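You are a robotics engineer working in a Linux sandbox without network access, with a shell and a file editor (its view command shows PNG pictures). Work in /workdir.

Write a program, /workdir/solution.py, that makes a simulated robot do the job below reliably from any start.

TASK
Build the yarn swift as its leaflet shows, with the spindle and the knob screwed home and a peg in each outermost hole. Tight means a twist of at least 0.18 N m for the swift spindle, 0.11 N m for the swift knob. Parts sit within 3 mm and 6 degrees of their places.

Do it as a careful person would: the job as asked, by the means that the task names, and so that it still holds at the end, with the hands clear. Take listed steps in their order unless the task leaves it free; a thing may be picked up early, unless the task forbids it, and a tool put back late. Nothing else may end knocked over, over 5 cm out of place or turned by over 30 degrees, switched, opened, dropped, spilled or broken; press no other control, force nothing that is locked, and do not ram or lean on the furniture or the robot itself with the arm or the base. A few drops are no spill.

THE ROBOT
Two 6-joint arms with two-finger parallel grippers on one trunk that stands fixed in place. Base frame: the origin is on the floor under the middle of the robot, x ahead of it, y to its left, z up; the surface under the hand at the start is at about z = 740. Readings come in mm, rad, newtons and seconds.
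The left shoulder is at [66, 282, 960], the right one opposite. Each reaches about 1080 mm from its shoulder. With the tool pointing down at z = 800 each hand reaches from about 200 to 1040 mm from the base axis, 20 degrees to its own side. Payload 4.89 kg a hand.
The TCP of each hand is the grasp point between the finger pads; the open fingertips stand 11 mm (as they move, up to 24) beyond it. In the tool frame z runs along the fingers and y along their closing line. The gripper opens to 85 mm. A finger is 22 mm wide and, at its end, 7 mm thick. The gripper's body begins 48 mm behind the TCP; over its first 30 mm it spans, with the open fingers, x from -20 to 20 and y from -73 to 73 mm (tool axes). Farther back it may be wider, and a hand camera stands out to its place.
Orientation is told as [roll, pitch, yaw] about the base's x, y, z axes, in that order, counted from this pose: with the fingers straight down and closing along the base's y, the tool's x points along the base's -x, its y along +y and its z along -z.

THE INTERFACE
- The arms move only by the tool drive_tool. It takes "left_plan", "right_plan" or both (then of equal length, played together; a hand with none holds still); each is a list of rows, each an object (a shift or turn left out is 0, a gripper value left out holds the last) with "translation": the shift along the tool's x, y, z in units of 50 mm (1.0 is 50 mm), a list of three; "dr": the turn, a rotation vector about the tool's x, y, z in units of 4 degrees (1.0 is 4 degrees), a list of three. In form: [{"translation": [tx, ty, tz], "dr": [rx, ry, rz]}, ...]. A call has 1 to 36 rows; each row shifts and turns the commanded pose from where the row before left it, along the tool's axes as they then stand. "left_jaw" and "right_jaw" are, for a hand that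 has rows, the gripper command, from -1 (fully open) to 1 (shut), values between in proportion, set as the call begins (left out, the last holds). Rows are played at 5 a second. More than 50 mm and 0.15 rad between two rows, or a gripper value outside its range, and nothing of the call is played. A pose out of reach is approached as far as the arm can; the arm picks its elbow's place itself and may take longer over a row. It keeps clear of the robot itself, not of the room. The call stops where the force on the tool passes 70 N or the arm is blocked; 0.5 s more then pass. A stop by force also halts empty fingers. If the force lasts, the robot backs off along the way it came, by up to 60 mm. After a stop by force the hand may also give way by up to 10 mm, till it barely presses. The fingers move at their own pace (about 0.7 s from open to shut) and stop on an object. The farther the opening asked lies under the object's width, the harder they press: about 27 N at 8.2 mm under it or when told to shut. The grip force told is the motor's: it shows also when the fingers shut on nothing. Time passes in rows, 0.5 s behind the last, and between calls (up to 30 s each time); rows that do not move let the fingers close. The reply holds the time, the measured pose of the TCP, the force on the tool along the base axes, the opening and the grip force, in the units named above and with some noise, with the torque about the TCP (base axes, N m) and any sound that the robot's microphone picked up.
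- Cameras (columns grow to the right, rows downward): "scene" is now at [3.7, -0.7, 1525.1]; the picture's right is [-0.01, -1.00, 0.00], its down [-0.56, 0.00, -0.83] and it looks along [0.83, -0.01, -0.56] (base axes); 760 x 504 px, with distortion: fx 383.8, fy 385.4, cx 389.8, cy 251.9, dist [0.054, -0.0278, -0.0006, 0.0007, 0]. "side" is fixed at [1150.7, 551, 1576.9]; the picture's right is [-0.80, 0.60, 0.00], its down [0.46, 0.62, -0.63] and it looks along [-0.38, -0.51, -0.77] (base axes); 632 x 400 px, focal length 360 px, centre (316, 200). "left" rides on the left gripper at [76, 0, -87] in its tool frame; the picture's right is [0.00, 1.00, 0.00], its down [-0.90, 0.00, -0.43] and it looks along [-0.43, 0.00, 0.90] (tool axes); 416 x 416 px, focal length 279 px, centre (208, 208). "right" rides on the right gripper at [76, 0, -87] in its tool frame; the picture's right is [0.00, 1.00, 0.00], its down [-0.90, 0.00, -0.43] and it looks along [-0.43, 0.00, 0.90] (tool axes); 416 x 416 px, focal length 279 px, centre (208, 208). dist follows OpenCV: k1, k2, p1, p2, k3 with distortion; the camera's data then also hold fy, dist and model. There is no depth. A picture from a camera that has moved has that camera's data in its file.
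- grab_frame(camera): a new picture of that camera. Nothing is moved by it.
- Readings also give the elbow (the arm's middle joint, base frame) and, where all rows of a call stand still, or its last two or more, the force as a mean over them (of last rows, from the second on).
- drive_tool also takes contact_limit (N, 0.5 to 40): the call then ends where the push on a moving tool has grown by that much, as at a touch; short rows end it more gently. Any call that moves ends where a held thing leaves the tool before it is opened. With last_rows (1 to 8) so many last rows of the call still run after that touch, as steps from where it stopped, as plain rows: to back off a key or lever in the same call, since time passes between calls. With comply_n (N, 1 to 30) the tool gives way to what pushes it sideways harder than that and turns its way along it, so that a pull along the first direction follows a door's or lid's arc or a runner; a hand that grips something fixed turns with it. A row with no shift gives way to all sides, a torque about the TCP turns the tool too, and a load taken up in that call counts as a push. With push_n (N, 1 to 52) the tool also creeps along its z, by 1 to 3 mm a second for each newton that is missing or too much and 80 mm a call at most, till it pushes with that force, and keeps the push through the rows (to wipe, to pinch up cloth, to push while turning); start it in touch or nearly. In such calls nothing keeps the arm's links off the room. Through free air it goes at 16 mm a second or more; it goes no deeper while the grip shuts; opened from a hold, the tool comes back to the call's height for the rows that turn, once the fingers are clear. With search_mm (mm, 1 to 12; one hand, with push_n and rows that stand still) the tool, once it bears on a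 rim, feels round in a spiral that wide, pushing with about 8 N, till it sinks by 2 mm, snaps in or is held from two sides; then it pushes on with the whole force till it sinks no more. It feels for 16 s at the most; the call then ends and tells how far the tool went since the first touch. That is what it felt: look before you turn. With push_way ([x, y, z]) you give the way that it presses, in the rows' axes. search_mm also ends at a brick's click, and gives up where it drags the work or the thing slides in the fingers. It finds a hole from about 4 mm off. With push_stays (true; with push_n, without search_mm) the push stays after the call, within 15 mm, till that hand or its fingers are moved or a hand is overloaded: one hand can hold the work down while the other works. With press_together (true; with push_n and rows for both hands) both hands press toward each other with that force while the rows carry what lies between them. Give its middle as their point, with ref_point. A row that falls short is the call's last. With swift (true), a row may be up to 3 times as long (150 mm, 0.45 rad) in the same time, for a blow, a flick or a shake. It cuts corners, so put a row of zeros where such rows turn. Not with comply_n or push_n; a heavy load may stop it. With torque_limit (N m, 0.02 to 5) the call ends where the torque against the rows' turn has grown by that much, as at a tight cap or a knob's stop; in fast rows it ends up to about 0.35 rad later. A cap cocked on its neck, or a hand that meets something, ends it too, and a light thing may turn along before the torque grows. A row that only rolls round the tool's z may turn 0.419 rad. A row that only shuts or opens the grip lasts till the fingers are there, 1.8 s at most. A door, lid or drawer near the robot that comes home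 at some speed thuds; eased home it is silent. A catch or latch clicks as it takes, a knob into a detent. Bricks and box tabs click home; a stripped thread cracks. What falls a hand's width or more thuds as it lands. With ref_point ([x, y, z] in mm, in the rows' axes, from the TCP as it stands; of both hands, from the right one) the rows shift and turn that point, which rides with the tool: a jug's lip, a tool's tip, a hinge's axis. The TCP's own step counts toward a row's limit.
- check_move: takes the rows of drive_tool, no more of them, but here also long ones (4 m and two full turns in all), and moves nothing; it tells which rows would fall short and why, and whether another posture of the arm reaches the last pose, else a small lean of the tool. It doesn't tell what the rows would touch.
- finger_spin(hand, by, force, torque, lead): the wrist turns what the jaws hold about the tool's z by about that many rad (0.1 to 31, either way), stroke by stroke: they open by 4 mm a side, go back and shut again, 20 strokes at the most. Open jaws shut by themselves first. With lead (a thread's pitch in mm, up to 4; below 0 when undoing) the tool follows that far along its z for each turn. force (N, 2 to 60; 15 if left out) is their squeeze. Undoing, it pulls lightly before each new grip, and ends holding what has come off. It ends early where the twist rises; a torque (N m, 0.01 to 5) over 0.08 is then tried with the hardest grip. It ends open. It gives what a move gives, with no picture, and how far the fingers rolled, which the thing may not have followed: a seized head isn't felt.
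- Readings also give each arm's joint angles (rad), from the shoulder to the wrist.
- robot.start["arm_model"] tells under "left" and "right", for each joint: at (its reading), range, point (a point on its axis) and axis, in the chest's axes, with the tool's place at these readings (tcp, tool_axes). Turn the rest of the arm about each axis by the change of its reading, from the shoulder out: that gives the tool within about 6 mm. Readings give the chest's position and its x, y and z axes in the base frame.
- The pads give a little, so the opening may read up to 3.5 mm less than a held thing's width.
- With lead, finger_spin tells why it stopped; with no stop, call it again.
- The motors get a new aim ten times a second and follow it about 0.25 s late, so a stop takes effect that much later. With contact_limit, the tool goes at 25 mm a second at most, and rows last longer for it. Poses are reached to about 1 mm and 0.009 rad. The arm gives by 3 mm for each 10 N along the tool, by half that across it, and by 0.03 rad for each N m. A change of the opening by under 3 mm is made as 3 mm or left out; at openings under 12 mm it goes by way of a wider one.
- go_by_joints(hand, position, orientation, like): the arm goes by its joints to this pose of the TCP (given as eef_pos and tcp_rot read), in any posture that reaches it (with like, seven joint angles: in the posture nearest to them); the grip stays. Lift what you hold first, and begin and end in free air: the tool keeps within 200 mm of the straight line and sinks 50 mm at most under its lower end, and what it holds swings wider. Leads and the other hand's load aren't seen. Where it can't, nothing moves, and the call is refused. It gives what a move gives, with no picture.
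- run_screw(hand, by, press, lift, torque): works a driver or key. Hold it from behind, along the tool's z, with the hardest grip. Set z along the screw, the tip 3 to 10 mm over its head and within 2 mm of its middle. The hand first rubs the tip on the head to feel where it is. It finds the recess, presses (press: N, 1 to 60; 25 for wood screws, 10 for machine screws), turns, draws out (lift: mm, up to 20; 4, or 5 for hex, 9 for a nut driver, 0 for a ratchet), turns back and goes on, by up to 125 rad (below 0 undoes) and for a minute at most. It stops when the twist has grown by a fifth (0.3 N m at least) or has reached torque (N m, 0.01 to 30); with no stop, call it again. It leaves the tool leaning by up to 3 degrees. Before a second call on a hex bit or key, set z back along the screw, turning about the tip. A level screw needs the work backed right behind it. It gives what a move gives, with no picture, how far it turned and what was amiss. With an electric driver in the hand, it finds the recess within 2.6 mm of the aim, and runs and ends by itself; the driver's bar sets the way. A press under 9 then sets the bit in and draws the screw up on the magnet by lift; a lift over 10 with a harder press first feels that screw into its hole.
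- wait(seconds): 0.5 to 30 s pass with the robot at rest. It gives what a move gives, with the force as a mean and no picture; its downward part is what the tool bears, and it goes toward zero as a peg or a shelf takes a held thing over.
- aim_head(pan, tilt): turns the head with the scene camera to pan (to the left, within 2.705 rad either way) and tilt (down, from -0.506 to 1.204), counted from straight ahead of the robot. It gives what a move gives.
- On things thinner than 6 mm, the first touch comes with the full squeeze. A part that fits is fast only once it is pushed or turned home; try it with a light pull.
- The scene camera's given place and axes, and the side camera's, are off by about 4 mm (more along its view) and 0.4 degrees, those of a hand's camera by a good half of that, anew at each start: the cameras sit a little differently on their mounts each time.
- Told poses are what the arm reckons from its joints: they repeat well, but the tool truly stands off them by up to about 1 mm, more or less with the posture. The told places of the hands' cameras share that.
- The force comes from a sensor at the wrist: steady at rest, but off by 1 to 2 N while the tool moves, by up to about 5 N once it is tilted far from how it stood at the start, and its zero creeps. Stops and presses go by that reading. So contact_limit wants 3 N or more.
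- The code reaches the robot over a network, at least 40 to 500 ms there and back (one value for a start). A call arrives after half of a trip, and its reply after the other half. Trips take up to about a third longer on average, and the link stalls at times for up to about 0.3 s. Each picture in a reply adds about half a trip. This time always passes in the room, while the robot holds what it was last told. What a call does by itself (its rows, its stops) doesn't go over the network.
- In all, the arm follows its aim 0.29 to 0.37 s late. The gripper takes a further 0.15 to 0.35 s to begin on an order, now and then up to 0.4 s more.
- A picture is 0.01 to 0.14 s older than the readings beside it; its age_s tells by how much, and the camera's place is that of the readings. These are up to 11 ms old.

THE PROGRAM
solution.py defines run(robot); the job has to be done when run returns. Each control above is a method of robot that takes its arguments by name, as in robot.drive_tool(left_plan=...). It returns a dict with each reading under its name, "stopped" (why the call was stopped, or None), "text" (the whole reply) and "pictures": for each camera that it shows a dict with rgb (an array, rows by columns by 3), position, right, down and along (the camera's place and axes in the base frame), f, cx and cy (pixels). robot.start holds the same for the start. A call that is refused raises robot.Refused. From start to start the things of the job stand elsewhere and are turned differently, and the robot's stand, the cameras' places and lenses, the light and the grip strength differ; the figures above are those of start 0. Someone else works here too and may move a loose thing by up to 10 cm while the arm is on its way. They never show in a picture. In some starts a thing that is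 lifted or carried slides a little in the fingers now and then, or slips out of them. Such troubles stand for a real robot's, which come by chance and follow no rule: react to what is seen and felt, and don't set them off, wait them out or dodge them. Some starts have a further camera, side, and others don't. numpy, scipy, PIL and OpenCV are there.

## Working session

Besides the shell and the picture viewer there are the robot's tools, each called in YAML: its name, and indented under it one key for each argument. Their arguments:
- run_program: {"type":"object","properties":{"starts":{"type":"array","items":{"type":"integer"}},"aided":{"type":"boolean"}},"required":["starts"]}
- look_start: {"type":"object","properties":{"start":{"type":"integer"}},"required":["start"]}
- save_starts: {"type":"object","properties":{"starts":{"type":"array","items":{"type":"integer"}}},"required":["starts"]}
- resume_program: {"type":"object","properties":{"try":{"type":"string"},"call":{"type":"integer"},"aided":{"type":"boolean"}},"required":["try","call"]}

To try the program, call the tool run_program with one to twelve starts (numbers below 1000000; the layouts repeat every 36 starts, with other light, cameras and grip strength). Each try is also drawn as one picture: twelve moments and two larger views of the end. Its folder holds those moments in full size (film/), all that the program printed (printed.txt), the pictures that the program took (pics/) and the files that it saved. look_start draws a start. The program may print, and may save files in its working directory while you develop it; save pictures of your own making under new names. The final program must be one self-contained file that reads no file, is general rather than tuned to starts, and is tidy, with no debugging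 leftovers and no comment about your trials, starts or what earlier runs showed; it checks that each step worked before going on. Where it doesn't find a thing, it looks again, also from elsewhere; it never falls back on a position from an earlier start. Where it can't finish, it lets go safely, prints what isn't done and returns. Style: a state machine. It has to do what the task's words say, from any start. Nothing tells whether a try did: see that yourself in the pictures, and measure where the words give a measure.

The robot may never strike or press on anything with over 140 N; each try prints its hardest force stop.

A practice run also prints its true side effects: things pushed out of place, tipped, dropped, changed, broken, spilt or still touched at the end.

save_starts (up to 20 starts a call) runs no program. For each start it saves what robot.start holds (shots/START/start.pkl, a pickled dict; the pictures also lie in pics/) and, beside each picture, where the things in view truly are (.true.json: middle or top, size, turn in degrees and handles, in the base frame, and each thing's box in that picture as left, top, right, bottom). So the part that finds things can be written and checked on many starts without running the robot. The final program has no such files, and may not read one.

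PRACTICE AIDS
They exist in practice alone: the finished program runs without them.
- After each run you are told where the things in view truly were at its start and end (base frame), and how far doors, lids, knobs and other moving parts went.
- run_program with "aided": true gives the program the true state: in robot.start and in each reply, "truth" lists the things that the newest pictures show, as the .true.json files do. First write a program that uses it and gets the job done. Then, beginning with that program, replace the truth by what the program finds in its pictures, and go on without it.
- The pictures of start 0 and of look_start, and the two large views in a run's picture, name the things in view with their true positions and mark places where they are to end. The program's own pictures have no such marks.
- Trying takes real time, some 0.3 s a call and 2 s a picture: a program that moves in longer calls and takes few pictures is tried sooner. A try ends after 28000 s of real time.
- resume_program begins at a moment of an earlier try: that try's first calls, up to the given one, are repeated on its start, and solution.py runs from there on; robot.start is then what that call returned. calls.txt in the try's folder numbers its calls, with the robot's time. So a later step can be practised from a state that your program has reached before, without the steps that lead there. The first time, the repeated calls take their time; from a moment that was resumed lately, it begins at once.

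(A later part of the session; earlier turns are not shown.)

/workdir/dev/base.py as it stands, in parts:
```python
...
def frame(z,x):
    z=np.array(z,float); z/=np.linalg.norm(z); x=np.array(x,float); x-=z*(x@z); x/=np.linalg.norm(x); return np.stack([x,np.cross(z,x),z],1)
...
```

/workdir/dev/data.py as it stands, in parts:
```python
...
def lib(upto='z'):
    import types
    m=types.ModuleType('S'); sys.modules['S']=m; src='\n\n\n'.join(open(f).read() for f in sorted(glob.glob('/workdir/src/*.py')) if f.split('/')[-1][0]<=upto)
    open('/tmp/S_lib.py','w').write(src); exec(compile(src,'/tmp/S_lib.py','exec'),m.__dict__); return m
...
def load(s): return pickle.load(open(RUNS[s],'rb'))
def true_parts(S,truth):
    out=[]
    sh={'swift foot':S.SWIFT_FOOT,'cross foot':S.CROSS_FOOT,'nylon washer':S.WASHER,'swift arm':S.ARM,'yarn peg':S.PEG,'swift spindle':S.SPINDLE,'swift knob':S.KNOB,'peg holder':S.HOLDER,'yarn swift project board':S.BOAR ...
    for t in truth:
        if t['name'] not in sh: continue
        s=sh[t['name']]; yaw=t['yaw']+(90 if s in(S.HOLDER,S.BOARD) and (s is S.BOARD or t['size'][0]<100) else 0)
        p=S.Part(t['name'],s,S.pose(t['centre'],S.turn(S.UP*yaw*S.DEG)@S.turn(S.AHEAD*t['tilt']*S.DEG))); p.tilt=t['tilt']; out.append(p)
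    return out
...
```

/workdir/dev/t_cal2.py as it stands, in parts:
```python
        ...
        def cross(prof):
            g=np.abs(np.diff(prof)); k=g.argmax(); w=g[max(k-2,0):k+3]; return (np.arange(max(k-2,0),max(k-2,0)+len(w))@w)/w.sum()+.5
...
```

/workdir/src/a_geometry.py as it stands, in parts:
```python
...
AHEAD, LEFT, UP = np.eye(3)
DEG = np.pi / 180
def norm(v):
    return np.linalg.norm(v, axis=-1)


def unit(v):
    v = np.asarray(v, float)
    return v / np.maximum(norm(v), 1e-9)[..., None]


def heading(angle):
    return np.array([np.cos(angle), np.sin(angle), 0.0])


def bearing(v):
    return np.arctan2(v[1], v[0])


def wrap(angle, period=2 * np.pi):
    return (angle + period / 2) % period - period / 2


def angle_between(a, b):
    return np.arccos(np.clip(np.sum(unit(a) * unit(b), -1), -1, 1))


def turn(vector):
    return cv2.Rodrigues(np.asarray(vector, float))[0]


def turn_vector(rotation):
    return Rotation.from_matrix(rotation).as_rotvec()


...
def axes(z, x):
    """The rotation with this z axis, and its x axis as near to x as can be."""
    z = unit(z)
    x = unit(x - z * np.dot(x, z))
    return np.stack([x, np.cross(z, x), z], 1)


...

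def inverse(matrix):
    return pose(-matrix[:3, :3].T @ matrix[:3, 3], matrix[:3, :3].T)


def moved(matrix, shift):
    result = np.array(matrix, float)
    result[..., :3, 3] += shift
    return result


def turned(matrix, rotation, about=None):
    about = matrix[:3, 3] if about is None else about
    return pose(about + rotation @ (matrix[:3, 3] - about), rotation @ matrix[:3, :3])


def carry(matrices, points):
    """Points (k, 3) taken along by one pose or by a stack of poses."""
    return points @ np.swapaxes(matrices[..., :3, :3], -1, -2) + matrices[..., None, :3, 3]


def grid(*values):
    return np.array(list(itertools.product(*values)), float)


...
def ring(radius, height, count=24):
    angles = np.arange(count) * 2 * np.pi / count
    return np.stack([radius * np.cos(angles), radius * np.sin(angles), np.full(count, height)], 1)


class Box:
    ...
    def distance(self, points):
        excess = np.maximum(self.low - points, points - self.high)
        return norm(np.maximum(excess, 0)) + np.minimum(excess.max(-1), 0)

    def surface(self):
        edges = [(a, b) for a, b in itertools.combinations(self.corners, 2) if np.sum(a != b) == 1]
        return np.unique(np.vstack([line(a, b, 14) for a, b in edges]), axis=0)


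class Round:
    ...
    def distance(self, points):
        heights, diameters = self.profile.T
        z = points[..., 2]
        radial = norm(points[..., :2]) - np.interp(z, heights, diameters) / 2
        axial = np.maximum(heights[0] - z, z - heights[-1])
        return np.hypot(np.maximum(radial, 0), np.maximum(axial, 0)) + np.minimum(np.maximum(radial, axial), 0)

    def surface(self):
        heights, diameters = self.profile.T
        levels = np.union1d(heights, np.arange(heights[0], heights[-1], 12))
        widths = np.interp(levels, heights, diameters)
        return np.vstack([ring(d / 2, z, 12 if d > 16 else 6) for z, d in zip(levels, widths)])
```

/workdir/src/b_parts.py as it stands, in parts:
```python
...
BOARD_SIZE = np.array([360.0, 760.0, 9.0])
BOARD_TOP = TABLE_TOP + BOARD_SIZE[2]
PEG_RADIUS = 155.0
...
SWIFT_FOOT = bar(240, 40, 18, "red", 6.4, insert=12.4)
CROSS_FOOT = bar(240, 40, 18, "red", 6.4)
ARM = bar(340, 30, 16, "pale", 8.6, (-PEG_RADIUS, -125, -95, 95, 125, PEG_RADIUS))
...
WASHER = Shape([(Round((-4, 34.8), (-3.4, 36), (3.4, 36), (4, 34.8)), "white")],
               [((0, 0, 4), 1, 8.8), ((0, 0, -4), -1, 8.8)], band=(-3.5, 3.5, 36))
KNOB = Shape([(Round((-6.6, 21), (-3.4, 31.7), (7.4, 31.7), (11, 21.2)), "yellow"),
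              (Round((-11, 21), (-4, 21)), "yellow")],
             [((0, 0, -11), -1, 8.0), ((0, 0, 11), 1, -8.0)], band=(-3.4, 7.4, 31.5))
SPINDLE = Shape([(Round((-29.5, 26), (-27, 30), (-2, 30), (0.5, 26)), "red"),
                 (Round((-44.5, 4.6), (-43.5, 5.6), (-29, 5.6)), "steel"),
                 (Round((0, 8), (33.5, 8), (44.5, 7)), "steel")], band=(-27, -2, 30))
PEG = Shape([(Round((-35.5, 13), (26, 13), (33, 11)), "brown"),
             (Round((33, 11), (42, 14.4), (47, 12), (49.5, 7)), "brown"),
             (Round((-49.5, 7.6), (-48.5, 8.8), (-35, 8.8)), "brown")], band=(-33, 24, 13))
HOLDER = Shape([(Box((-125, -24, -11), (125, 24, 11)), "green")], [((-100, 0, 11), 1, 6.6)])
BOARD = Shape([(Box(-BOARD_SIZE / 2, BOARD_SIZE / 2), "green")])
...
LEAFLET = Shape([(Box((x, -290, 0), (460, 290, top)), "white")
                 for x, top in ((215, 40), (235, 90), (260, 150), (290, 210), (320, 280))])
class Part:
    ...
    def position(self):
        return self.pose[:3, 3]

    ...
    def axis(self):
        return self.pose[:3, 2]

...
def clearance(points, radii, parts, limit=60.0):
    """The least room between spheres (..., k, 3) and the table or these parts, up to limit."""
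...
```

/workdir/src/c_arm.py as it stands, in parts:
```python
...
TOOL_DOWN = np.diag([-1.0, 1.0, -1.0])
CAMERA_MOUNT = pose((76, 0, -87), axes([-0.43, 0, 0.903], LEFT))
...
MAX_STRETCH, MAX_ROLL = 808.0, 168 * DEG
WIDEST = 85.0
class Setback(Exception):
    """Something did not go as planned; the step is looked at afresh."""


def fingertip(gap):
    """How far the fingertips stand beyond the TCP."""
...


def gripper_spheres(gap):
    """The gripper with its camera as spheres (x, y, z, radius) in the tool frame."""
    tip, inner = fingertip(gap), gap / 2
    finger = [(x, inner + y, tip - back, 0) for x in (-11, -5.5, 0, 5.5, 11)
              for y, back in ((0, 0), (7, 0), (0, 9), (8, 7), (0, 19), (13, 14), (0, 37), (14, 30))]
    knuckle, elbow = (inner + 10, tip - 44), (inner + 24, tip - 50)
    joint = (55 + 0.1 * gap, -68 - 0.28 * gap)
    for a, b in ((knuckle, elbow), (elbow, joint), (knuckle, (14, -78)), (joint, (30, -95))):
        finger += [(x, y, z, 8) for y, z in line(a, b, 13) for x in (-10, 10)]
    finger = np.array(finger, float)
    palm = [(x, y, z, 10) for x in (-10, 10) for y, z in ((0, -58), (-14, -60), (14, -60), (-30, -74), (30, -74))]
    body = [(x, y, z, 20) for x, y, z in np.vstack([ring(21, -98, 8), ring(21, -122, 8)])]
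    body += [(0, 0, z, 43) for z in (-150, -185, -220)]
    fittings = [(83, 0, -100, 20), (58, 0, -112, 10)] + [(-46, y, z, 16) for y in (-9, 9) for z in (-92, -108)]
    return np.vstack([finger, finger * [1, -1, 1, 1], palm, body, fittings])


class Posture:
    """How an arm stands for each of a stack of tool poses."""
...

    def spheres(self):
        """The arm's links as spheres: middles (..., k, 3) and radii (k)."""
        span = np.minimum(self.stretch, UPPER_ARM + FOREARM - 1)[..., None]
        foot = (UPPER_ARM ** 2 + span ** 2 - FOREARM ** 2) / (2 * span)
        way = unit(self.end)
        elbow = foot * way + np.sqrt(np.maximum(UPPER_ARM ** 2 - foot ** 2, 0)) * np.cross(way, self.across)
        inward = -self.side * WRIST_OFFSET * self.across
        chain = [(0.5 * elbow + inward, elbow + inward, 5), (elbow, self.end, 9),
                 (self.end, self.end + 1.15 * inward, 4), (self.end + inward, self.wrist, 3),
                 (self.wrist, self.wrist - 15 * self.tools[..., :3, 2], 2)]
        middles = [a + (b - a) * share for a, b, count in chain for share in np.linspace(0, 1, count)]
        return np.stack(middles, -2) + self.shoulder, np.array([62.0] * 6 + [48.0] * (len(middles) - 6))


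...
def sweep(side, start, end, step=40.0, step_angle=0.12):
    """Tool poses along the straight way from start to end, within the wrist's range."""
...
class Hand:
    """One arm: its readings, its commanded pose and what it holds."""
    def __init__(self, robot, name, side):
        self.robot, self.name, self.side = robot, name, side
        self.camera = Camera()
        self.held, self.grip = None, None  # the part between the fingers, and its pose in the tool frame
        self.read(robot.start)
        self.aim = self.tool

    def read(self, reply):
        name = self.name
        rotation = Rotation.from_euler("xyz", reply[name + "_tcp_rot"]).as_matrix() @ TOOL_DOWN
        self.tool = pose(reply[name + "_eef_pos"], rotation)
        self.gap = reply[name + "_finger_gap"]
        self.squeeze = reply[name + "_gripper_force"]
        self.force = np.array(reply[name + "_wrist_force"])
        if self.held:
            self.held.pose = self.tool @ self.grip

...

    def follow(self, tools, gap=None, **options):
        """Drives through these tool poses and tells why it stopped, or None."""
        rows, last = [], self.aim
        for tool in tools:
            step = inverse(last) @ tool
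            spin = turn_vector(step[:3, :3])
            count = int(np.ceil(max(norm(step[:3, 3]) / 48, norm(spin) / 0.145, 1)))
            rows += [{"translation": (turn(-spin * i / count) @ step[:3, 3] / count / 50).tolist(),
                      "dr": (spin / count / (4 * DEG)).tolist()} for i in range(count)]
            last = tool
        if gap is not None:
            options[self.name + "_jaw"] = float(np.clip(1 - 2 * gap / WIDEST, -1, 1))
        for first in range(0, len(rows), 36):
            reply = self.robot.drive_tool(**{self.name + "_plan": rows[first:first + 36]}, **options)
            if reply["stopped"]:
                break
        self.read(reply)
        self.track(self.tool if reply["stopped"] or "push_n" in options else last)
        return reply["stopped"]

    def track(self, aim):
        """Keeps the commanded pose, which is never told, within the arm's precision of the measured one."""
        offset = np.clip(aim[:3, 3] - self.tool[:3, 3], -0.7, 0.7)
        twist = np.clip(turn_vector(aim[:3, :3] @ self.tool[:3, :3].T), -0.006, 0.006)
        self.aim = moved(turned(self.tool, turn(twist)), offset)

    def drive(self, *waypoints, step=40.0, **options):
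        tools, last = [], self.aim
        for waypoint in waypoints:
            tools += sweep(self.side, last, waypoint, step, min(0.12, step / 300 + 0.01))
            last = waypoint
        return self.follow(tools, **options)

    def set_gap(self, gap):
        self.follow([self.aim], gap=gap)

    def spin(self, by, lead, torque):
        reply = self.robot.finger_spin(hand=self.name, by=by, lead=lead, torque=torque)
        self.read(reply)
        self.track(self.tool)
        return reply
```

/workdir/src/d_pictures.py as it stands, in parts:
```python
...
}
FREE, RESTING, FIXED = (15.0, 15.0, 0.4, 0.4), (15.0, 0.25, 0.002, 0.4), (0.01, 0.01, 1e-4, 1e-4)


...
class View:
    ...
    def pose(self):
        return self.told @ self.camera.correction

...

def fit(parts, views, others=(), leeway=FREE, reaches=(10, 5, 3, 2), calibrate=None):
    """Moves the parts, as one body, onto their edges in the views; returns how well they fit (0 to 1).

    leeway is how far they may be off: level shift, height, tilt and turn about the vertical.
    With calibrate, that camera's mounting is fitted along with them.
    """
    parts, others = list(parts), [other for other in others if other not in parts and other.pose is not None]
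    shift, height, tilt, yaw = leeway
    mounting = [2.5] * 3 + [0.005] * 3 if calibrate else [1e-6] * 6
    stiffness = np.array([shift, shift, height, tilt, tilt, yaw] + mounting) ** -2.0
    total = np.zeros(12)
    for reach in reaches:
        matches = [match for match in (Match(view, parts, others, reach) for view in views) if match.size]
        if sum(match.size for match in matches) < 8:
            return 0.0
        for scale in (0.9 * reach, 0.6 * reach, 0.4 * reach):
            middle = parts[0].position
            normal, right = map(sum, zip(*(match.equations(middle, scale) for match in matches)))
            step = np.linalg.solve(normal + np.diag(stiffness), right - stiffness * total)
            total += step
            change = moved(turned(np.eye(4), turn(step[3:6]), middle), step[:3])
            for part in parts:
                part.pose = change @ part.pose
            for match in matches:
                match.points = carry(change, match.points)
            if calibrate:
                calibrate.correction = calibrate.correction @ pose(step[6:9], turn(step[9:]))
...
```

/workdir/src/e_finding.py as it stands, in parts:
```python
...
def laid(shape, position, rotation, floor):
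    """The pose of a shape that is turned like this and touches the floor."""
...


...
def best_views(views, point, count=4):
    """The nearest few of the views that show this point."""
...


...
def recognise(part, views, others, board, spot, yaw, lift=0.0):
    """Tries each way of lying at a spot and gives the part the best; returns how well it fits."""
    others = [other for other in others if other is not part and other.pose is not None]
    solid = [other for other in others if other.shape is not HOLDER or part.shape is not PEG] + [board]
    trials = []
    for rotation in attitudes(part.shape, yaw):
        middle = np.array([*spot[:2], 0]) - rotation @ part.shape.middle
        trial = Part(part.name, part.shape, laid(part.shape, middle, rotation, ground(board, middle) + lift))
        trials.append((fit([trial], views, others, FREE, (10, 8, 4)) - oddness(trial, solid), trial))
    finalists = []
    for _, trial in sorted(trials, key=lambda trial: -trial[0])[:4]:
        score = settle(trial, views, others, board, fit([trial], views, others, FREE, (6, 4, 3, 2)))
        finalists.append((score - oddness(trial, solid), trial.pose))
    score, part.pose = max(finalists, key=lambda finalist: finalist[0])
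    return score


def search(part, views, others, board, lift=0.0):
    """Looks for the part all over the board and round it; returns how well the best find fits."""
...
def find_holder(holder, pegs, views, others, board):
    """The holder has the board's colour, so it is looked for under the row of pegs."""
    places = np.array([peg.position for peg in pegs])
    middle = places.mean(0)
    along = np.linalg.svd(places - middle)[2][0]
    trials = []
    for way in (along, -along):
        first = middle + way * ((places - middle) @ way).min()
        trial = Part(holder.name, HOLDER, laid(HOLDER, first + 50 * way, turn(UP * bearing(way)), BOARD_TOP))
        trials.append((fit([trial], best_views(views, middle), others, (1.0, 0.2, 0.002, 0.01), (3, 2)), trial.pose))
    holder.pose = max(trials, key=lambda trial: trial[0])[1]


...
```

```bash
cd /workdir
python - <<'E'
s=open('/workdir/src/d_pictures.py').read()
s=s.replace('''FREE, RESTING, FIXED = (15.0, 15.0, 0.4, 0.4), (15.0, 0.25, 0.002, 0.4), (0.01, 0.01, 1e-4, 1e-4)
''','''# How far a fit may expect a part to be off: three shifts, then three turns.
FREE = (15, 15, 15, 0.4, 0.4, 0.4)
RESTING = (15, 15, 0.25, 0.002, 0.002, 0.4)
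FIXED = (0.01, 0.01, 0.01, 1e-4, 1e-4, 1e-4)
''')
s=s.replace('''def fit(parts, views, others=(), leeway=FREE, reaches=(10, 5, 3, 2), calibrate=None):''','''def fit(parts, views, others=(), leeway=FREE, reaches=(10, 5, 3, 2), calibrate=None, frame=np.eye(3)):''')
s=s.replace('''    leeway is how far they may be off: level shift, height, tilt and turn about the vertical.
    With calibrate, that camera's mounting is fitted along with them.
''','''    The leeway counts along the axes of frame, and edges are sought within each of the reaches
    (pixels) in turn. With calibrate, that camera's mounting is fitted along with the parts.
''')
s=s.replace('''    shift, height, tilt, yaw = leeway
''','')
s=s.replace('''    stiffness = np.array([shift, shift, height, tilt, tilt, yaw] + mounting) ** -2.0
''','''    basis = np.kron(np.eye(4), frame)
    stiffness = basis @ np.diag(np.array([*leeway, *mounting], float) ** -2) @ basis.T
''')
s=s.replace("np.linalg.solve(normal + np.diag(stiffness), right - stiffness * total)","np.linalg.solve(normal + stiffness, right - stiffness @ total)")
open('/workdir/src/d_pictures.py','w').write(s)
s=open('/workdir/src/e_finding.py').read()
s=s.replace('''        trials.append((fit([trial], best_views(views, middle), others, (1.0, 0.2, 0.002, 0.01), (3, 2)), trial.pose))
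''','''        score = fit([trial], best_views(views, middle), others, (1, 1, 0.2, 0.002, 0.002, 0.01), (3, 2))
        trials.append((score, trial.pose))
''')
s=s.replace('''    score, part.pose = max(finalists, key=lambda finalist: finalist[0])
    return score
''','''    score, part.pose = max(finalists, key=lambda finalist: finalist[0])
    if part.shape is WASHER and part.axis[2] < 0:
        part.pose = part.pose @ FLIP
    return score
''')
open('/workdir/src/e_finding.py','w').write(s)
s=open('/workdir/src/a_geometry.py').read()
s=s.replace('''def inverse(matrix):''','''FLIP = pose(rotation=turn(AHEAD * np.pi))


def inverse(matrix):''')
s=s.replace('''def turned(matrix''','''def backed(tool, distance):
    return moved(tool, -distance * tool[..., :3, 2])


def turned(matrix''')
open('/workdir/src/a_geometry.py','w').write(s)
s=open('/workdir/src/c_arm.py').read()
s=s.replace('''    finger = [(x, inner + y, tip - back, 0) for x in (-11, -5.5, 0, 5.5, 11)
              for y, back in ((0, 0), (7, 0), (0, 9), (8, 7), (0, 19), (13, 14), (0, 37), (14, 30))]''','''    finger = [(x, inner + y, tip - back, 0) for x in (-11, -5.5, 0, 5.5, 11)
              for y, back in ((0, 0), (0, 9), (0, 18), (0, 27), (0, 37), (7, 0), (8, 7), (13, 14), (14, 22), (14, 30))]''')
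s=s.replace('''    def spheres(self):
        """The arm's links''','''    def strain(self):
        """A cost that grows as the tool leans and as the arm nears its limits."""
        lean = angle_between(self.tools[..., :3, 2], -UP)
        cost = lean / (45 * DEG) + 0.5 * (self.roll / MAX_ROLL) ** 4 + (np.maximum(self.stretch - 700, 0) / 110) ** 2
        return np.where(self.reachable, cost, np.inf)

    def spheres(self):
        """The arm's links''')
a=s.index('    def follow('); b=s.index('    def track(')
s=s[:a]+'''    def follow(self, tools, gap=None, **options):
        """Drives through these tool poses; tells whether the contact_limit or torque_limit ended it."""
        rows, last = [], self.aim
        for tool in tools:
            step = inverse(last) @ tool
            spin = turn_vector(step[:3, :3])
            count = int(np.ceil(max(norm(step[:3, 3]) / 48, norm(spin) / 0.145, 1)))
            rows += [{"translation": (turn(-spin * i / count) @ step[:3, 3] / count / 50).tolist(),
                      "dr": (spin / count / (4 * DEG)).tolist()} for i in range(count)]
            last = tool
        if gap is not None:
            options[self.name + "_jaw"] = float(np.clip(1 - 2 * gap / WIDEST, -1, 1))
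        for first in range(0, len(rows), 36):
            reply = self.robot.drive_tool(**{self.name + "_plan": rows[first:first + 36]}, **options)
            if reply["stopped"]:
                break
        self.read(reply)
        self.track(self.tool if reply["stopped"] or "push_n" in options else last)
        stop = reply["stopped"] or ""
        if self.held and ("left the tool" in stop or self.gap < self.width - 4):
            part, self.held = self.held, None
            raise Setback(f"the {part.name} slipped out of the fingers", part)
        if stop and "asked" not in stop:
            raise Setback(f"the {self.name} arm was stopped: {stop}")
        return bool(stop)

'''+s[b:]
a=s.index('    def drive(')
s=s[:a]+'''    def drive(self, *waypoints, step=40.0, **options):
        """Goes straight from waypoint to waypoint, by step mm a row, with a rest at each."""
        tools, last = [], self.aim
        for waypoint in waypoints:
            tools += sweep(self.side, last, waypoint, step, min(0.14, step / 280 + 0.01)) + [waypoint]
            last = waypoint
        return self.follow(tools, **options)

    def set_gap(self, gap):
        self.follow([self.aim], gap=gap)

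    def take(self, part, grip):
        self.held, self.grip, self.width = part, grip, self.gap
        part.pose = self.tool @ grip

    def let_go(self, gap):
        self.held = None
        self.set_gap(gap)

    def spin(self, by, lead, torque):
        """Turns what is between the fingers; tells whether the twist reached the torque."""
        self.held = None
        reply = self.robot.finger_spin(hand=self.name, by=by, lead=lead, torque=torque)
        self.read(reply)
        self.track(self.tool)
        return "torque asked" in (reply["stopped"] or "")
'''
s=s.replace('''        self.held, self.grip = None, None  # the part between the fingers, and its pose in the tool frame
''','''        # The part between the fingers, its pose in the tool frame, and the gap when it was taken.
        self.held, self.grip, self.width = None, None, 0.0
''')
s=s.replace('''    """Something did not go as planned; the step is looked at afresh."""
''','''    """Something did not go as planned; part is what may no longer be where it was thought to be."""

    def __init__(self, message, part=None):
        super().__init__(message)
        self.part = part
''')
s=s.replace('''        self.squeeze = reply[name + "_gripper_force"]
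        self.force = np.array(reply[name + "_wrist_force"])
''','')
open('/workdir/src/c_arm.py','w').write(s)
E
cat > src/f_planning.py <<'E'
# --------------------------------------------------------------------------
# The scene, and planning grips and paths in it
# --------------------------------------------------------------------------

APPROACH = 45.0  # the straight stretch before a grip and after letting go
CROSSWISE = pose(rotation=turn(UP * np.pi / 2)) @ FLIP


class Scene:
    """Where everything is believed to be. A pose of None means that it has to be looked for."""

    def __init__(self):
        self.board = Part("board", BOARD, pose((800, 100, BOARD_TOP - BOARD_SIZE[2] / 2)))
        self.holder, self.leaflet = Part("peg holder", HOLDER), Part("leaflet", LEAFLET)
        self.foot, self.cross_foot = Part("swift foot", SWIFT_FOOT), Part("cross foot", CROSS_FOOT)
        self.spindle, self.knob = Part("spindle", SPINDLE), Part("knob", KNOB)
        self.arms = [Part("arm", ARM) for _ in range(2)]
        self.washers = [Part("washer", WASHER) for _ in range(2)]
        self.pegs = [Part("peg", PEG) for _ in range(4)]
        self.parts = [self.foot, self.cross_foot, *self.arms, *self.pegs, self.spindle, *self.washers, self.knob]
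        self.built = []  # the parts that are in their places
        self.site = None  # the swift foot's place

    def things(self, *without):
        everything = [*self.parts, self.holder, self.board, self.leaflet]
        return [thing for thing in everything if thing.pose is not None and thing not in without]

    def loose(self):
        return [part for part in self.parts if part not in self.built]

    def room_at_site(self, site, shape, points):
        """How much nearer than it should a loose part (its points) is to where the swift will stand."""
        local = np.abs((points - site[..., None, :3, 3]) @ site[..., :3, :3])[..., :2]
        along, across = local.max(-1), local.min(-1)
        reach, margin = (172, 16) if shape in (WASHER, KNOB) else (120, 28)
        return np.hypot(np.maximum(along - reach, 0), np.maximum(across - 20, 0)).min(-1) - margin

    def in_the_way(self):
        """The loose parts that lie where the swift is to stand."""
        site = self.foot.pose if self.built else self.site
        return [part for part in self.loose() if part is not self.foot and part.shape is not PEG
                and self.room_at_site(site, part.shape, carry(part.pose, part.shape.surface)) < 0]

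    def choose_site(self):
        """A place on the board that both hands reach well and that calls for the least clearing."""
        sites = np.array([self.board.pose @ pose((x, y, 13.5), turn(UP * yaw * DEG))
                          for x, y, yaw in grid(range(-80, 41, 10), range(-130, 131, 10), range(0, 90, 15))])
        ends = carry(inverse(self.board.pose) @ sites, grid((-120, 120), (-20, 20), [0]))
        ends = np.concatenate([ends, carry(inverse(self.board.pose) @ sites @ CROSSWISE,
                                           grid((-120, 120), (-20, 20), [0]))], 1)
        sites = sites[np.all(np.abs(ends[..., :2]) < BOARD_SIZE[:2] / 2 - 8, (1, 2))]
        spots = carry(sites, np.vstack([[0, 0, 90], ring(PEG_RADIUS, 100, 4)]))
        tools = moved(np.broadcast_to(pose(rotation=TOOL_DOWN), (*spots.shape[:2], 4, 4)), spots)
        left, right = ((np.maximum(Posture(side, tools).stretch - 700, 0) / 110) ** 2 for side in (1, -1))
        cost = 2 * np.minimum(left, right)[:, 0] + 0.3 * (left + right)[:, 0] + np.minimum(left, right).mean(1)
        for part in self.loose():
            if part.shape is PEG:
                cost += np.maximum(225 - norm(sites[:, :2, 3] - part.position[:2]), 0) / 15
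            elif part is not self.foot:
                room = self.room_at_site(sites, part.shape, carry(part.pose, part.shape.surface))
                cost += np.where(room < 4, 3.0 if part.shape.is_bar else 2.0, 0.5 * np.exp(-np.abs(room) / 15))
        cost += 20 * (self.room_at_site(sites, HOLDER, carry(self.holder.pose, HOLDER.surface)) < 10)
        sites = [sites[cost.argmin()] @ pose(rotation=turn(UP * quarter * np.pi / 2)) for quarter in range(4)]
        self.site = max(sites, key=lambda site: site[:3, 0] @ self.foot.pose[:3, 0])

    def free_places(self, part, rotations):
        """Poses with costs for putting the part aside, turned in one of these ways (with costs)."""
        spots = carry(self.board.pose, grid(range(-140, 141, 20), range(-340, 341, 20), [0]))
        others, site = self.things(part, self.board), self.foot.pose if self.built else self.site
        places = []
        for rotation, penalty in rotations:
            poses = moved(np.broadcast_to(laid(part.shape, (0, 0), rotation, BOARD_TOP), (len(spots), 4, 4)),
                          spots * [1, 1, 0])
            points = carry(poses, part.shape.surface[::3])
            local = carry(inverse(self.board.pose), points.reshape(-1, 3)).reshape(points.shape)
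            edge = (BOARD_SIZE[:2] / 2 - np.abs(local[..., :2])).min((1, 2)) + 60 * part.shape.is_bar
            room = np.min([other.distance(points).min(-1) for other in others], 0)
            if part is not self.foot:
                room = np.minimum(room, self.room_at_site(site, part.shape, points) + 5)
            reach = sum(np.maximum(norm(spots[:, :2] - [60, 420 * side]) - 850, 0) for side in (1, -1))
            cost = (penalty + 2 * np.exp(-room / 25) + 2 * np.exp(-edge / 25) + reach / 100
                    + norm(spots - part.position) / 600)
            places += [(poses[i], cost[i]) for i in np.argsort(cost) if room[i] > 12 and edge[i] > 15][:8]
        return places


@dataclass
class Grip:
    """A part's pose in the tool frame, and its width between the pads."""
    at: np.ndarray
    width: float
    cost: float
    lean: float


@dataclass
class Move:
    """A hand takes a part by a grip, opened by so much, and brings it to a goal."""
    hand: Hand
    part: Part
    grip: Grip
    opening: float
    goal: np.ndarray
    cost: float


def grip_at(tip, along, closing, width, cost, lean):
    """The grip whose fingers point along and end at tip, all in the part's frame."""
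    return Grip(inverse(pose(tip - along * fingertip(width), axes(along, np.cross(closing, along)))), width, cost, lean)


def bar_grips(part):
    rotation, size = part.pose[:3, :3], part.shape.size
    upright = 2 if abs(rotation[2, 2]) > abs(rotation[2, 1]) else 1
    upper, closing = np.eye(3)[upright] * np.sign(rotation[2, upright]), np.eye(3)[3 - upright]
    deep = min(size[upright] - 2.5, 16)
    if upright == 1:
        holds = [(36, deep, 0), (60, deep, 1)]
    elif upper[2] > 0:
        holds = [(0, deep, 0), (20, deep - 2, 1), (45, deep - 4, 2), (70, deep - 4, 3)]
    else:
        holds = [(0, 9, 0), (0, 5.5, 0.2), (35, deep - 2, 2), (60, deep - 4, 3)]
    return [grip_at(AHEAD * place + upper * (size[upright] / 2 - depth + 11 * np.sin(abs(lean))),
                    turn(closing * lean) @ -upper, way * closing, size[3 - upright], cost + abs(lean), lean)
            for offset, depth, cost in holds for place in {offset, -offset}
            for lean in np.array([0, 8, -8, 18, -18, 30, -30]) * DEG for way in (1, -1)]


def round_grips(part):
    shape, rotation = part.shape, part.pose[:3, :3]
    low, high, width = shape.band
    band = np.linspace(low, high, 29)[:, None] * UP
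    level = bearing(rotation.T @ np.cross(part.axis, UP if abs(part.axis[2]) < 0.999 else AHEAD))
    tilt = angle_between(part.axis, UP) / DEG
    leans = np.unique(np.append(np.arange(-180, 180, 15), [8, -8, tilt, -tilt]).round()) * DEG
    stations = {PEG: (12, 0), SPINDLE: (-14.5, -10)}.get(shape, ((low + high) / 2,))
    grips = []
    for lean in leans:
        closings = [heading(level + i * 15 * DEG) for i in range(24)]
        closings = [closing for closing in closings if abs(rotation[2] @ closing) < 0.45
                    and rotation[2] @ turn(closing * lean) @ UP > 0.68]
        for station, depth, offset in grid(stations, (24, 14, 9, 6, 2.5, 1), (0, 5, -5) if lean else (0,)):
            if not closings:
                break
            along = turn(LEFT * lean) @ -UP
            tip = UP * station + along * depth + np.cross(LEFT, along) * offset
            grip = grip_at(tip, along, LEFT, width, 0, lean)
            touch = carry(grip.at, band) - UP * fingertip(width)
            overlap = (high - low) * np.mean((np.abs(touch[:, 0]) < 10) & (touch[:, 2] < 0) & (touch[:, 2] > -36))
            bulk = gripper_spheres(width)
            bulk = bulk[bulk[:, 3] > 0]
            if overlap > 4 and (shape.distance(carry(inverse(grip.at), bulk[:, :3])) - bulk[:, 3]).min() > 2:
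                cost = (1.5 * (1 - min(overlap, 24) / min(high - low, 24)) + abs(offset) / 25
                        + 0.03 * max(8 - depth, 0) + 0.01 * abs(station - stations[0]))
                grips += [Grip(grip.at @ pose(rotation=turn(UP * (np.pi / 2 - bearing(closing)))), width,
                               cost + 2 * abs(rotation[2] @ closing), lean) for closing in closings]
    return grips


def turns_of(shape, at):
    """The poses that are as good as this one for a part of this shape."""
    count = 2 if shape.is_bar else 24
    return [at @ pose(rotation=turn(UP * 2 * np.pi * i / count)) for i in range(count)]


class Planner:
    def __init__(self, scene, hands):
        self.scene, self.hands = scene, hands

    def other(self, hand):
        return self.hands[hand is self.hands[0]]

    def room(self, hand, tools, gap, *without):
        return clearance(*hand.spheres(tools, gap), self.scene.things(*without), 25.0)

    def cramp(self, hand, tools, gap, width, part):
        """The cost of the tight places for fingers that come to these poses and shut; inf where they can't."""
        tools = np.asarray(tools)
        ways = np.stack([backed(tools, back) for back in (0, 9, 20, 32, APPROACH)], 1)
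        sides = np.minimum(self.room(hand, ways, gap, part, self.scene.board).min(-1),
                           self.room(hand, tools, width, part, self.scene.board))
        below = clearance(*hand.spheres(tools, width), [self.scene.board], 25.0)
        possible = (np.minimum(sides, below) > 0.9) & Posture(hand.side, ways).reachable.all(-1)
        return np.where(possible, np.exp(-sides / 4) + 0.5 * np.exp(-below / 2), np.inf)

    def picks(self, hand, part, grips):
        """The grips by which the hand can take the part, cheapest first: (cost, grip, opening)."""
        tools = np.array([part.pose @ inverse(grip.at) for grip in grips])
        costs = Posture(hand.side, tools).strain() + [grip.cost for grip in grips]
        order = [i for i in np.argsort(costs) if np.isfinite(costs[i])]
        for first in range(0, len(order), 40):
            batch, width = order[first:first + 40], grips[0].width
            cramps = np.array([self.cramp(hand, tools[batch], width + extra, width, part) + penalty
                               for extra, penalty in ((16, 0), (8, 0.5))])
            for i, cramp in zip(batch, cramps.T):
                if np.isfinite(cramp.min()):
                    yield costs[i], cramp.min(), grips[i], width + (16, 8)[cramp.argmin()]

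    def delivery(self, hand, part, grip, goals, rise, start):
        """The cheapest of the goals (pose, cost) for a part that is held by this grip: (cost, pose)."""
        tools = np.array([goal for goal, _ in goals]) @ inverse(grip.at)
        posture = Posture(hand.side, tools)
        costs = (posture.strain() + [cost for _, cost in goals] + 0.15 * np.abs(posture.roll - start)
                 + 3 * np.abs(tools[:, 2, 1]) * (not part.shape.is_bar))
        costs[~Posture(hand.side, moved(tools, UP * rise)).reachable | (tools[:, 2, 2] > -0.66)] = np.inf
        order = [i for i in np.argsort(costs)[:24] if np.isfinite(costs[i])]
        if not order:
            return np.inf, None
        above = np.stack([moved(tools[order], UP * height) for height in np.arange(10, rise + 10, 12)], 1)
        costs = costs[order] + self.cramp(hand, tools[order], grip.width + 10, grip.width, part)
        costs[self.room(hand, above, grip.width, part).min(-1) < 2] = np.inf
        return costs.min(), goals[order[costs.argmin()]][0]

    def move(self, part, goals, rise=20.0, straight=False):
        """The best way to bring a part down onto one of the goals from this height, or None.

        With straight, the tool has to point along the part's axis.
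        """
        grips = bar_grips(part) if part.shape.is_bar else round_grips(part)
        grips = [grip for grip in grips if not (straight and grip.lean)
                 and any(goal[2, :3] @ grip.at[2, :3] < -0.66 for goal, _ in goals)]
        best = Move(None, part, None, 0, None, np.inf)
        for hand in self.hands if grips else []:
            for cost, cramp, grip, opening in itertools.islice(self.picks(hand, part, grips), 50):
                if cost >= best.cost:
                    break
                roll = Posture(hand.side, part.pose @ inverse(grip.at)).roll
                rest, goal = self.delivery(hand, part, grip, goals, rise, roll)
                if cost + cramp + rest < best.cost:
                    best = Move(hand, part, grip, opening, goal, cost + cramp + rest)
        return best if best.hand else None

    def apart(self, hand, tools, gap, spheres):
        """The room between the hand's arm at these poses and those spheres."""
        points, radii = hand.spheres(tools, gap)
        mine, theirs = (np.flatnonzero((r > 0) | (np.arange(len(r)) % 7 == 0)) for r in (radii, spheres[1]))
        points, radii = points[..., mine, :], radii[mine]
        room = np.full(points.shape[:-2], 100.0)
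        low, high = points.reshape(-1, 3).min(0) - 170, points.reshape(-1, 3).max(0) + 170
        for middle, radius in zip(spheres[0][theirs], spheres[1][theirs]):
            if np.all((middle > low) & (middle < high)):
                room = np.minimum(room, (norm(points - middle) - radii).min(-1) - radius)
        return room

    def path(self, hand, end, gap):
        """Waypoints of the lowest clear way to a tool pose, or None."""
        start, held = hand.aim, hand.held
        inward = unit([60, 420 * hand.side, 0] - end[:3, 3] * [1, 1, 0]), unit(-start[:3, 3] * [1, 1, 0])
        routes = [[end]]
        for rise, pull in grid((0, 20, 45, 75, 110, 150, 200), (0, 70)):
            height = max(start[2, 3], end[2, 3]) + rise
            routes.append([moved(start, UP * (height - start[2, 3]) + pull * inward[1]),
                           moved(end, UP * (height - end[2, 3]) + pull * inward[0]), end])
        for route in routes:
            tools = [start]
            for waypoint in route:
                tools += sweep(hand.side, tools[-1], waypoint, 12, 0.06)
            tools = np.array(tools)
            posture = Posture(hand.side, tools)
            if not np.all(posture.reachable | (posture.stretch <= posture.stretch[0]) & ~posture.reachable[0]):
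                continue
            room = np.min([self.room(hand, tools, opening, held) for opening in {hand.gap, gap}], 0)
            if held:
                room = np.minimum(room, clearance(carry(tools @ hand.grip, held.shape.surface), 0.0,
                                                  self.scene.things(held), 25.0))
            room = np.minimum(room, self.apart(hand, tools, gap, self.other(hand).spheres()) - 8)
            needed = 12.0
            for i in (0, -1):
                away = norm(tools[:, :2, 3] - tools[i, :2, 3]) + 100 * norm(tools[:, :3, 0] - tools[i, :3, 0])
                needed = np.minimum(needed, min(room[i], 12) - 1.5 + 0.3 * away)
            if np.all(room >= needed) and room[-1] > 0:
                return [w for w, before in zip(route, [start] + route) if np.abs(w - before).max() > 1e-6] or [end]
        return None

    def viewpoints(self, hand, points, distance, count, without=(), slant=0.0):
        """Tool poses, far apart, from which the hand's camera sees these points: (cost, poses)."""
        middle = points.mean(0)
        outward = unit((middle - [60, 420 * hand.side, 0]) * [1, 1, 0])
        ray = CAMERA_MOUNT[:3, :3] @ [0, np.sin(slant), np.cos(slant)]
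        tools, costs = [], []
        for azimuth, lean, scale in grid(range(-180, 180, 30), (0, 15, 30), (1, 1.25, 1.6)):
            rotation = turn(np.cross(outward, UP) * lean * DEG) @ turn(UP * azimuth * DEG) @ TOOL_DOWN
            tools.append(pose(middle - rotation @ (CAMERA_MOUNT[:3, 3] + ray * distance * scale), rotation))
            costs.append(1.5 * (scale - 1) + abs(azimuth) / 900)
        tools = np.array(tools)
        eyes = (tools @ CAMERA_MOUNT)[:, :3, 3]
        steps = np.cumsum(np.linspace(3, 10, 20))
        rays = points[:, None] + steps[:, None] * unit(eyes[:, None] - points)[:, :, None]
        hidden = (clearance(rays, 0.0, self.scene.things(*without), 1.0) < 0).mean(-1)
        costs = costs + Posture(hand.side, tools).strain() + 4 * hidden
        costs[self.room(hand, tools, WIDEST) < 14] = np.inf
        chosen, total = [], 0.0
        for _ in range(count):
            best = costs.argmin()
            chosen.append(tools[best])
            total += costs[best]
            costs = costs + 3 * np.maximum(1 - angle_between(eyes - middle, eyes[best] - middle) / (45 * DEG), 0)
        rolls = Posture(hand.side, chosen).roll
        order = np.argsort(rolls * np.sign(rolls.mean() - Posture(hand.side, hand.aim).roll + 1e-6))
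        return total, [chosen[i] for i in order]

    def hold(self, hand, screwing):
        """Where the shut hand can press a foot down while the other hand spins at that pose: (cost, pose)."""
        foot, tools, tip = self.scene.foot.pose, [], gripper_spheres(0.0)
        tip = tip[tip[:, 3] == 0, :3]
        for quarter, azimuth, lean, roll in grid(range(4), range(-105, 106, 35), (38, 48), range(4)):
            outward = foot[:3, :3] @ heading(quarter * np.pi / 2)
            away = turn(UP * azimuth * DEG) @ outward
            along = -away * np.sin(lean * DEG) - UP * np.cos(lean * DEG)
            rotation = axes(along, away) @ turn(UP * roll * np.pi / 2)
            heights = tip @ rotation[2]
            lowest = tip[heights < heights.min() + 0.1].mean(0)
            spot = foot[:3, 3] + 103 * outward + 8 * np.sin(azimuth * DEG) * np.cross(UP, outward) + 9 * UP
            tools.append(pose(spot - rotation @ lowest, rotation))
        tools = np.array(tools)
        tools = tools[Posture(hand.side, tools).reachable & Posture(hand.side, backed(tools, 70)).reachable]
        if not len(tools):
            return np.inf, None
        spinning = self.other(hand).spheres([screwing @ pose(rotation=turn(UP * i * np.pi / 6)) for i in range(12)], 50)
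        spinning = spinning[0].reshape(-1, 3), np.tile(spinning[1], 12)
        ways = np.stack([backed(moved(tools, 5 * UP), back) for back in (-4, 10, 25, 45, 70)], 1)
        room = np.minimum(self.room(hand, ways, 0.0, self.scene.foot, self.scene.cross_foot).min(-1),
                          self.apart(hand, tools, 0.0, spinning) - 6)
        costs = np.where(room > 3, Posture(hand.side, tools).strain() + 3 * np.exp(-room / 8), np.inf)
        return costs.min(), tools[costs.argmin()]
E
cat > dev/t_plan.py <<'E'
import sys,time,json; sys.path.insert(0,'/workdir/dev')
from data import *
S=lib('f'); np.set_printoptions(precision=0,suppress=True,linewidth=160)
class R: pass
def scene_of(s):
    st=pickle.load(open(f'/workdir/shots/{s}/start.pkl','rb')); T={}
    for f in glob.glob(f'/workdir/shots/{s}/pics/*.true.json'):
        for t in json.load(open(f))['things']: T[(t['name'],tuple(t['centre']))]=t
    P=true_parts(S,T.values()); sc=S.Scene(); by=lambda n:[p for p in P if p.name==n]
    x=by('cross foot')[0]; yaw=S.wrap(S.bearing(x.pose[:3,0]),np.pi); R0=S.turn(S.UP*yaw)
    sc.board.pose=S.pose(x.position+R0@[0,255,-13.5],R0); sc.leaflet.pose=sc.board.pose; sc.holder.pose=S.pose(x.position+R0@[0,-80,2],R0)
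    for p,d in zip(sc.pegs,(-50,0,50,100)): p.pose=S.pose(sc.holder.position+R0@[d,0,46.5])
    for ps,n in(([sc.foot],'swift foot'),([sc.cross_foot],'cross foot'),(sc.arms,'swift arm'),(sc.washers,'nylon washer'),([sc.spindle],'swift spindle'),([sc.knob],'swift knob')):
        for p,q in zip(ps,sorted(by(n),key=lambda q:q.tilt)): p.pose=q.pose
    r=R(); r.start=st; hands=[S.Hand(r,'left',1),S.Hand(r,'right',-1)]
    for h in hands: h.tool=h.aim=S.pose((480,400*h.side,1020),S.TOOL_DOWN)
    return sc,hands
if __name__=='__main__':
  for s in ([int(a) for a in sys.argv[1:]] or range(36)):
    sc,hands=scene_of(s); pl=S.Planner(sc,hands); t=time.time()
    if any(p.pose is None for p in sc.parts): print(s,'missing'); continue
    sc.choose_site(); out=f'{s} site {sc.site[:2,3]} {S.bearing(sc.site[:3,0])/S.DEG:.0f} way {[p.name for p in sc.in_the_way()]}'
    for p in sc.in_the_way(): p.pose=sc.free_places(p,[(p.pose[:3,:3],0)])[0][0]
    F=sc.site; z=lambda h:S.moved(F,S.UP*h)
    steps=[(sc.foot,F,0,20),(sc.cross_foot,F@S.CROSSWISE,6.5,30),(sc.spindle,z(44.5),0,30),'hold',(sc.washers[0],z(43),0,70),(sc.arms[0],z(55),0,60),(sc.arms[1],z(55)@S.CROSSWISE,6.5,60),(sc.washers[1],z(67),0,50),(sc.knob,z(90),0,30),'hold']+[(p,F@S.pose(q),0,40) for p,q in zip(sc.pegs,S.ring(155,98.5,4))]
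    for st in steps:
        if st=='hold':
            tool=S.pose(F[:3,3]+S.UP*(38 if sc.knob not in sc.built else 100),S.TOOL_DOWN)
            c=[pl.hold(pl.other(h),tool)[0]+S.Posture(h.side,tool).strain() for h in hands]; out+=f' H{min(c):.1f}'; continue
        p,g,drop,rise=st; m=pl.move(p,[(q,0) for q in S.turns_of(p.shape,S.moved(g,S.UP*drop))],rise,p is sc.knob)
        out+=f' {p.name[:2]}:'+(f'{m.hand.name[0]}{m.grip.lean/S.DEG:.0f}/{m.cost:.1f}' if m else 'NONE'); p.pose=g if p is not sc.spindle else z(38.5); sc.built.append(p)
    print(out,'%.0fs'%(time.time()-t),flush=True)
E
timeout 550 python dev/t_plan.py 0 1 2 3 4 5 12 13
```

```text
0 site [716.  90.] -43 way [] sw:l0/0.5 cr:r0/1.2 sp:l45/4.1 H1.3 wa:l0/1.0 ar:l0/0.8 ar:l0/1.2 wa:l0/2.0 kn:r0/0.3 Hinf pe:r0/0.5 pe:l-30/1.9 pe:r0/0.1 pe:r0/0.2 30s
1 site [750.  88.] 167 way [] sw:l0/0.4 cr:r0/1.4 sp:l-45/2.8 H1.3 wa:l0/1.0 ar:l0/0.7 ar:l0/1.2 wa:l0/1.5 kn:NONE Hinf pe:r0/0.0 pe:r0/0.0 pe:l-30/3.3 pe:NONE 25s
2 site [777.  23.] 134 way ['spindle'] sw:l0/0.6 cr:r0/1.3 sp:r-45/2.9 H1.3 wa:l0/1.0 ar:l0/0.8 ar:l0/1.2 wa:l-8/2.7 kn:l0/0.3 Hinf pe:r0/0.1 pe:r0/0.0 pe:r-8/0.6 pe:NONE 23s
3 site [713.   7.] 46 way [] sw:r0/0.4 cr:r0/1.2 sp:r45/3.2 H1.3 wa:l0/1.0 ar:l0/0.9 ar:l0/1.0 wa:l0/1.5 kn:l0/0.2 Hinf pe:l-15/1.4 pe:r0/0.0 pe:r0/0.0 pe:r0/0.3 29s
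4 site [745.  -7.] -89 way [] sw:l0/0.6 cr:r0/1.1 sp:r-45/2.8 H1.3 wa:r0/1.1 ar:l0/0.9 ar:l0/1.1 wa:l-8/2.5 kn:l0/0.2 Hinf pe:r0/0.0 pe:l-30/2.0 pe:r0/0.7 pe:r0/0.2 31s
5 site [739.  31.] -135 way [] sw:l0/0.6 cr:r0/1.2 sp:NONE H1.3 wa:l-8/2.3 ar:l0/0.9 ar:l0/1.0 wa:l-8/3.2 kn:r0/0.2 Hinf pe:r0/0.0 pe:r0/0.3 pe:l-45/3.1 pe:r0/0.2 36s
12 site [773. 135.] -45 way ['arm'] sw:l0/0.7 cr:r0/2.0 sp:r-44/1.3 H1.3 wa:l0/1.0 ar:l30/6.0 ar:l0/1.2 wa:l-8/2.5 kn:NONE Hinf pe:l-30/1.6 pe:l-30/2.0 pe:r-8/0.8 pe:r-8/0.7 25s
13 site [733. 211.] 136 way [] sw:l0/0.5 cr:l0/1.2 sp:l-45/3.1 H1.3 wa:l0/1.0 ar:l0/0.8 ar:l0/1.2 wa:l-8/2.8 kn:l0/0.1 Hinf pe:l0/0.1 pe:r0/0.0 pe:l-8/0.9 pe:l-30/1.4 21s
```

```bash
cd /workdir
cat > /tmp/h.py <<'E'
import sys; sys.path.insert(0,'/workdir/dev')
from t_plan import *
sc,hands=scene_of(0); pl=S.Planner(sc,hands); sc.choose_site(); F=sc.site; z=lambda h:S.moved(F,S.UP*h)
for p,g in [(sc.foot,F),(sc.cross_foot,F@S.CROSSWISE),(sc.spindle,z(38.5)),(sc.washers[0],z(43)),(sc.arms[0],z(55)),(sc.arms[1],z(55)@S.CROSSWISE),(sc.washers[1],z(67)),(sc.knob,z(90))]: p.pose=g
from numpy import sin,cos
UP,DEG=S.UP,S.DEG; hand=hands[1]; tip=S.gripper_spheres(0.); tip=tip[tip[:,3]==0,:3]
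screwing=S.pose(F[:3,3]+UP*103,S.TOOL_DOWN)
sp=hands[0].spheres([screwing@S.pose(rotation=S.turn(UP*i*np.pi/6)) for i in range(12)],50); sp=sp[0].reshape(-1,3),np.tile(sp[1],12)
q=min(range(4),key=lambda q:(F[:3,:3]@S.heading(q*np.pi/2))@[0.3,1,0])
for az in(0,35,50,70,90,-50,-70):
  out=''
  for lean in(38,48,58):
    for roll in range(4):
        outward=F[:3,:3]@S.heading(q*np.pi/2); away=S.turn(UP*az*DEG)@outward; along=-away*sin(lean*DEG)-UP*cos(lean*DEG)
        R=S.axes(along,away)@S.turn(UP*roll*np.pi/2); h=tip@R[2]; low=tip[h<h.min()+.1].mean(0)
        t=S.pose(F[:3,3]+103*outward+12*sin(az*DEG)*np.cross(UP,outward)+9*UP-R@low,R)
        ways=np.array([S.backed(S.moved(t,5*UP),b) for b in(-4,10,25,45,70)])
        out+=' %d/%d:%s%.0f,%.0f'%(lean,roll,'' if S.Posture(-1,t).reachable else 'x',pl.room(hand,ways,0.,sc.foot,sc.cross_foot).min(),pl.apart(hand,t[None],0.,sp)[0])
  print(az,out)
E
python /tmp/h.py
```

```text
0  38/0:-13,45 38/1:-13,47 38/2:-13,9 38/3:-13,47 48/0:-13,66 48/1:-13,66 48/2:-13,29 48/3:-13,66 58/0:-13,80 58/1:-13,84 58/2:-13,54 58/3:-13,84
35  38/0:-13,38 38/1:-15,42 38/2:-13,6 38/3:-15,42 48/0:-15,60 48/1:-14,60 48/2:-15,22 48/3:-14,60 58/0:-16,81 58/1:-11,77 58/2:-16,46 58/3:-11,77
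50  38/0:-13,35 38/1:-12,40 38/2:-13,5 38/3:x-12,40 48/0:-11,57 48/1:-8,55 48/2:-11,19 48/3:x-8,55 58/0:-8,78 58/1:-3,71 58/2:-8,42 58/3:x-3,71
70  38/0:-8,32 38/1:-8,36 38/2:-8,5 38/3:-8,36 48/0:-1,48 48/1:-1,46 48/2:-1,16 48/3:-1,46 58/0:1,67 58/1:3,61 58/2:1,38 58/3:3,61
90  38/0:-3,22 38/1:-3,22 38/2:-3,4 38/3:-3,14 48/0:1,36 48/1:2,37 48/2:1,12 48/3:2,34 58/0:5,48 58/1:6,47 58/2:5,25 58/3:1,47
-50  38/0:-13,34 38/1:-12,39 38/2:-13,7 38/3:-12,39 48/0:-11,56 48/1:-8,56 48/2:-11,20 48/3:-8,56 58/0:-8,76 58/1:-3,71 58/2:-8,41 58/3:-3,71
-70  38/0:-8,30 38/1:-8,35 38/2:-8,6 38/3:-8,35 48/0:-1,50 48/1:-1,47 48/2:-1,15 48/3:-1,47 58/0:1,69 58/1:3,60 58/2:1,36 58/3:3,60
```

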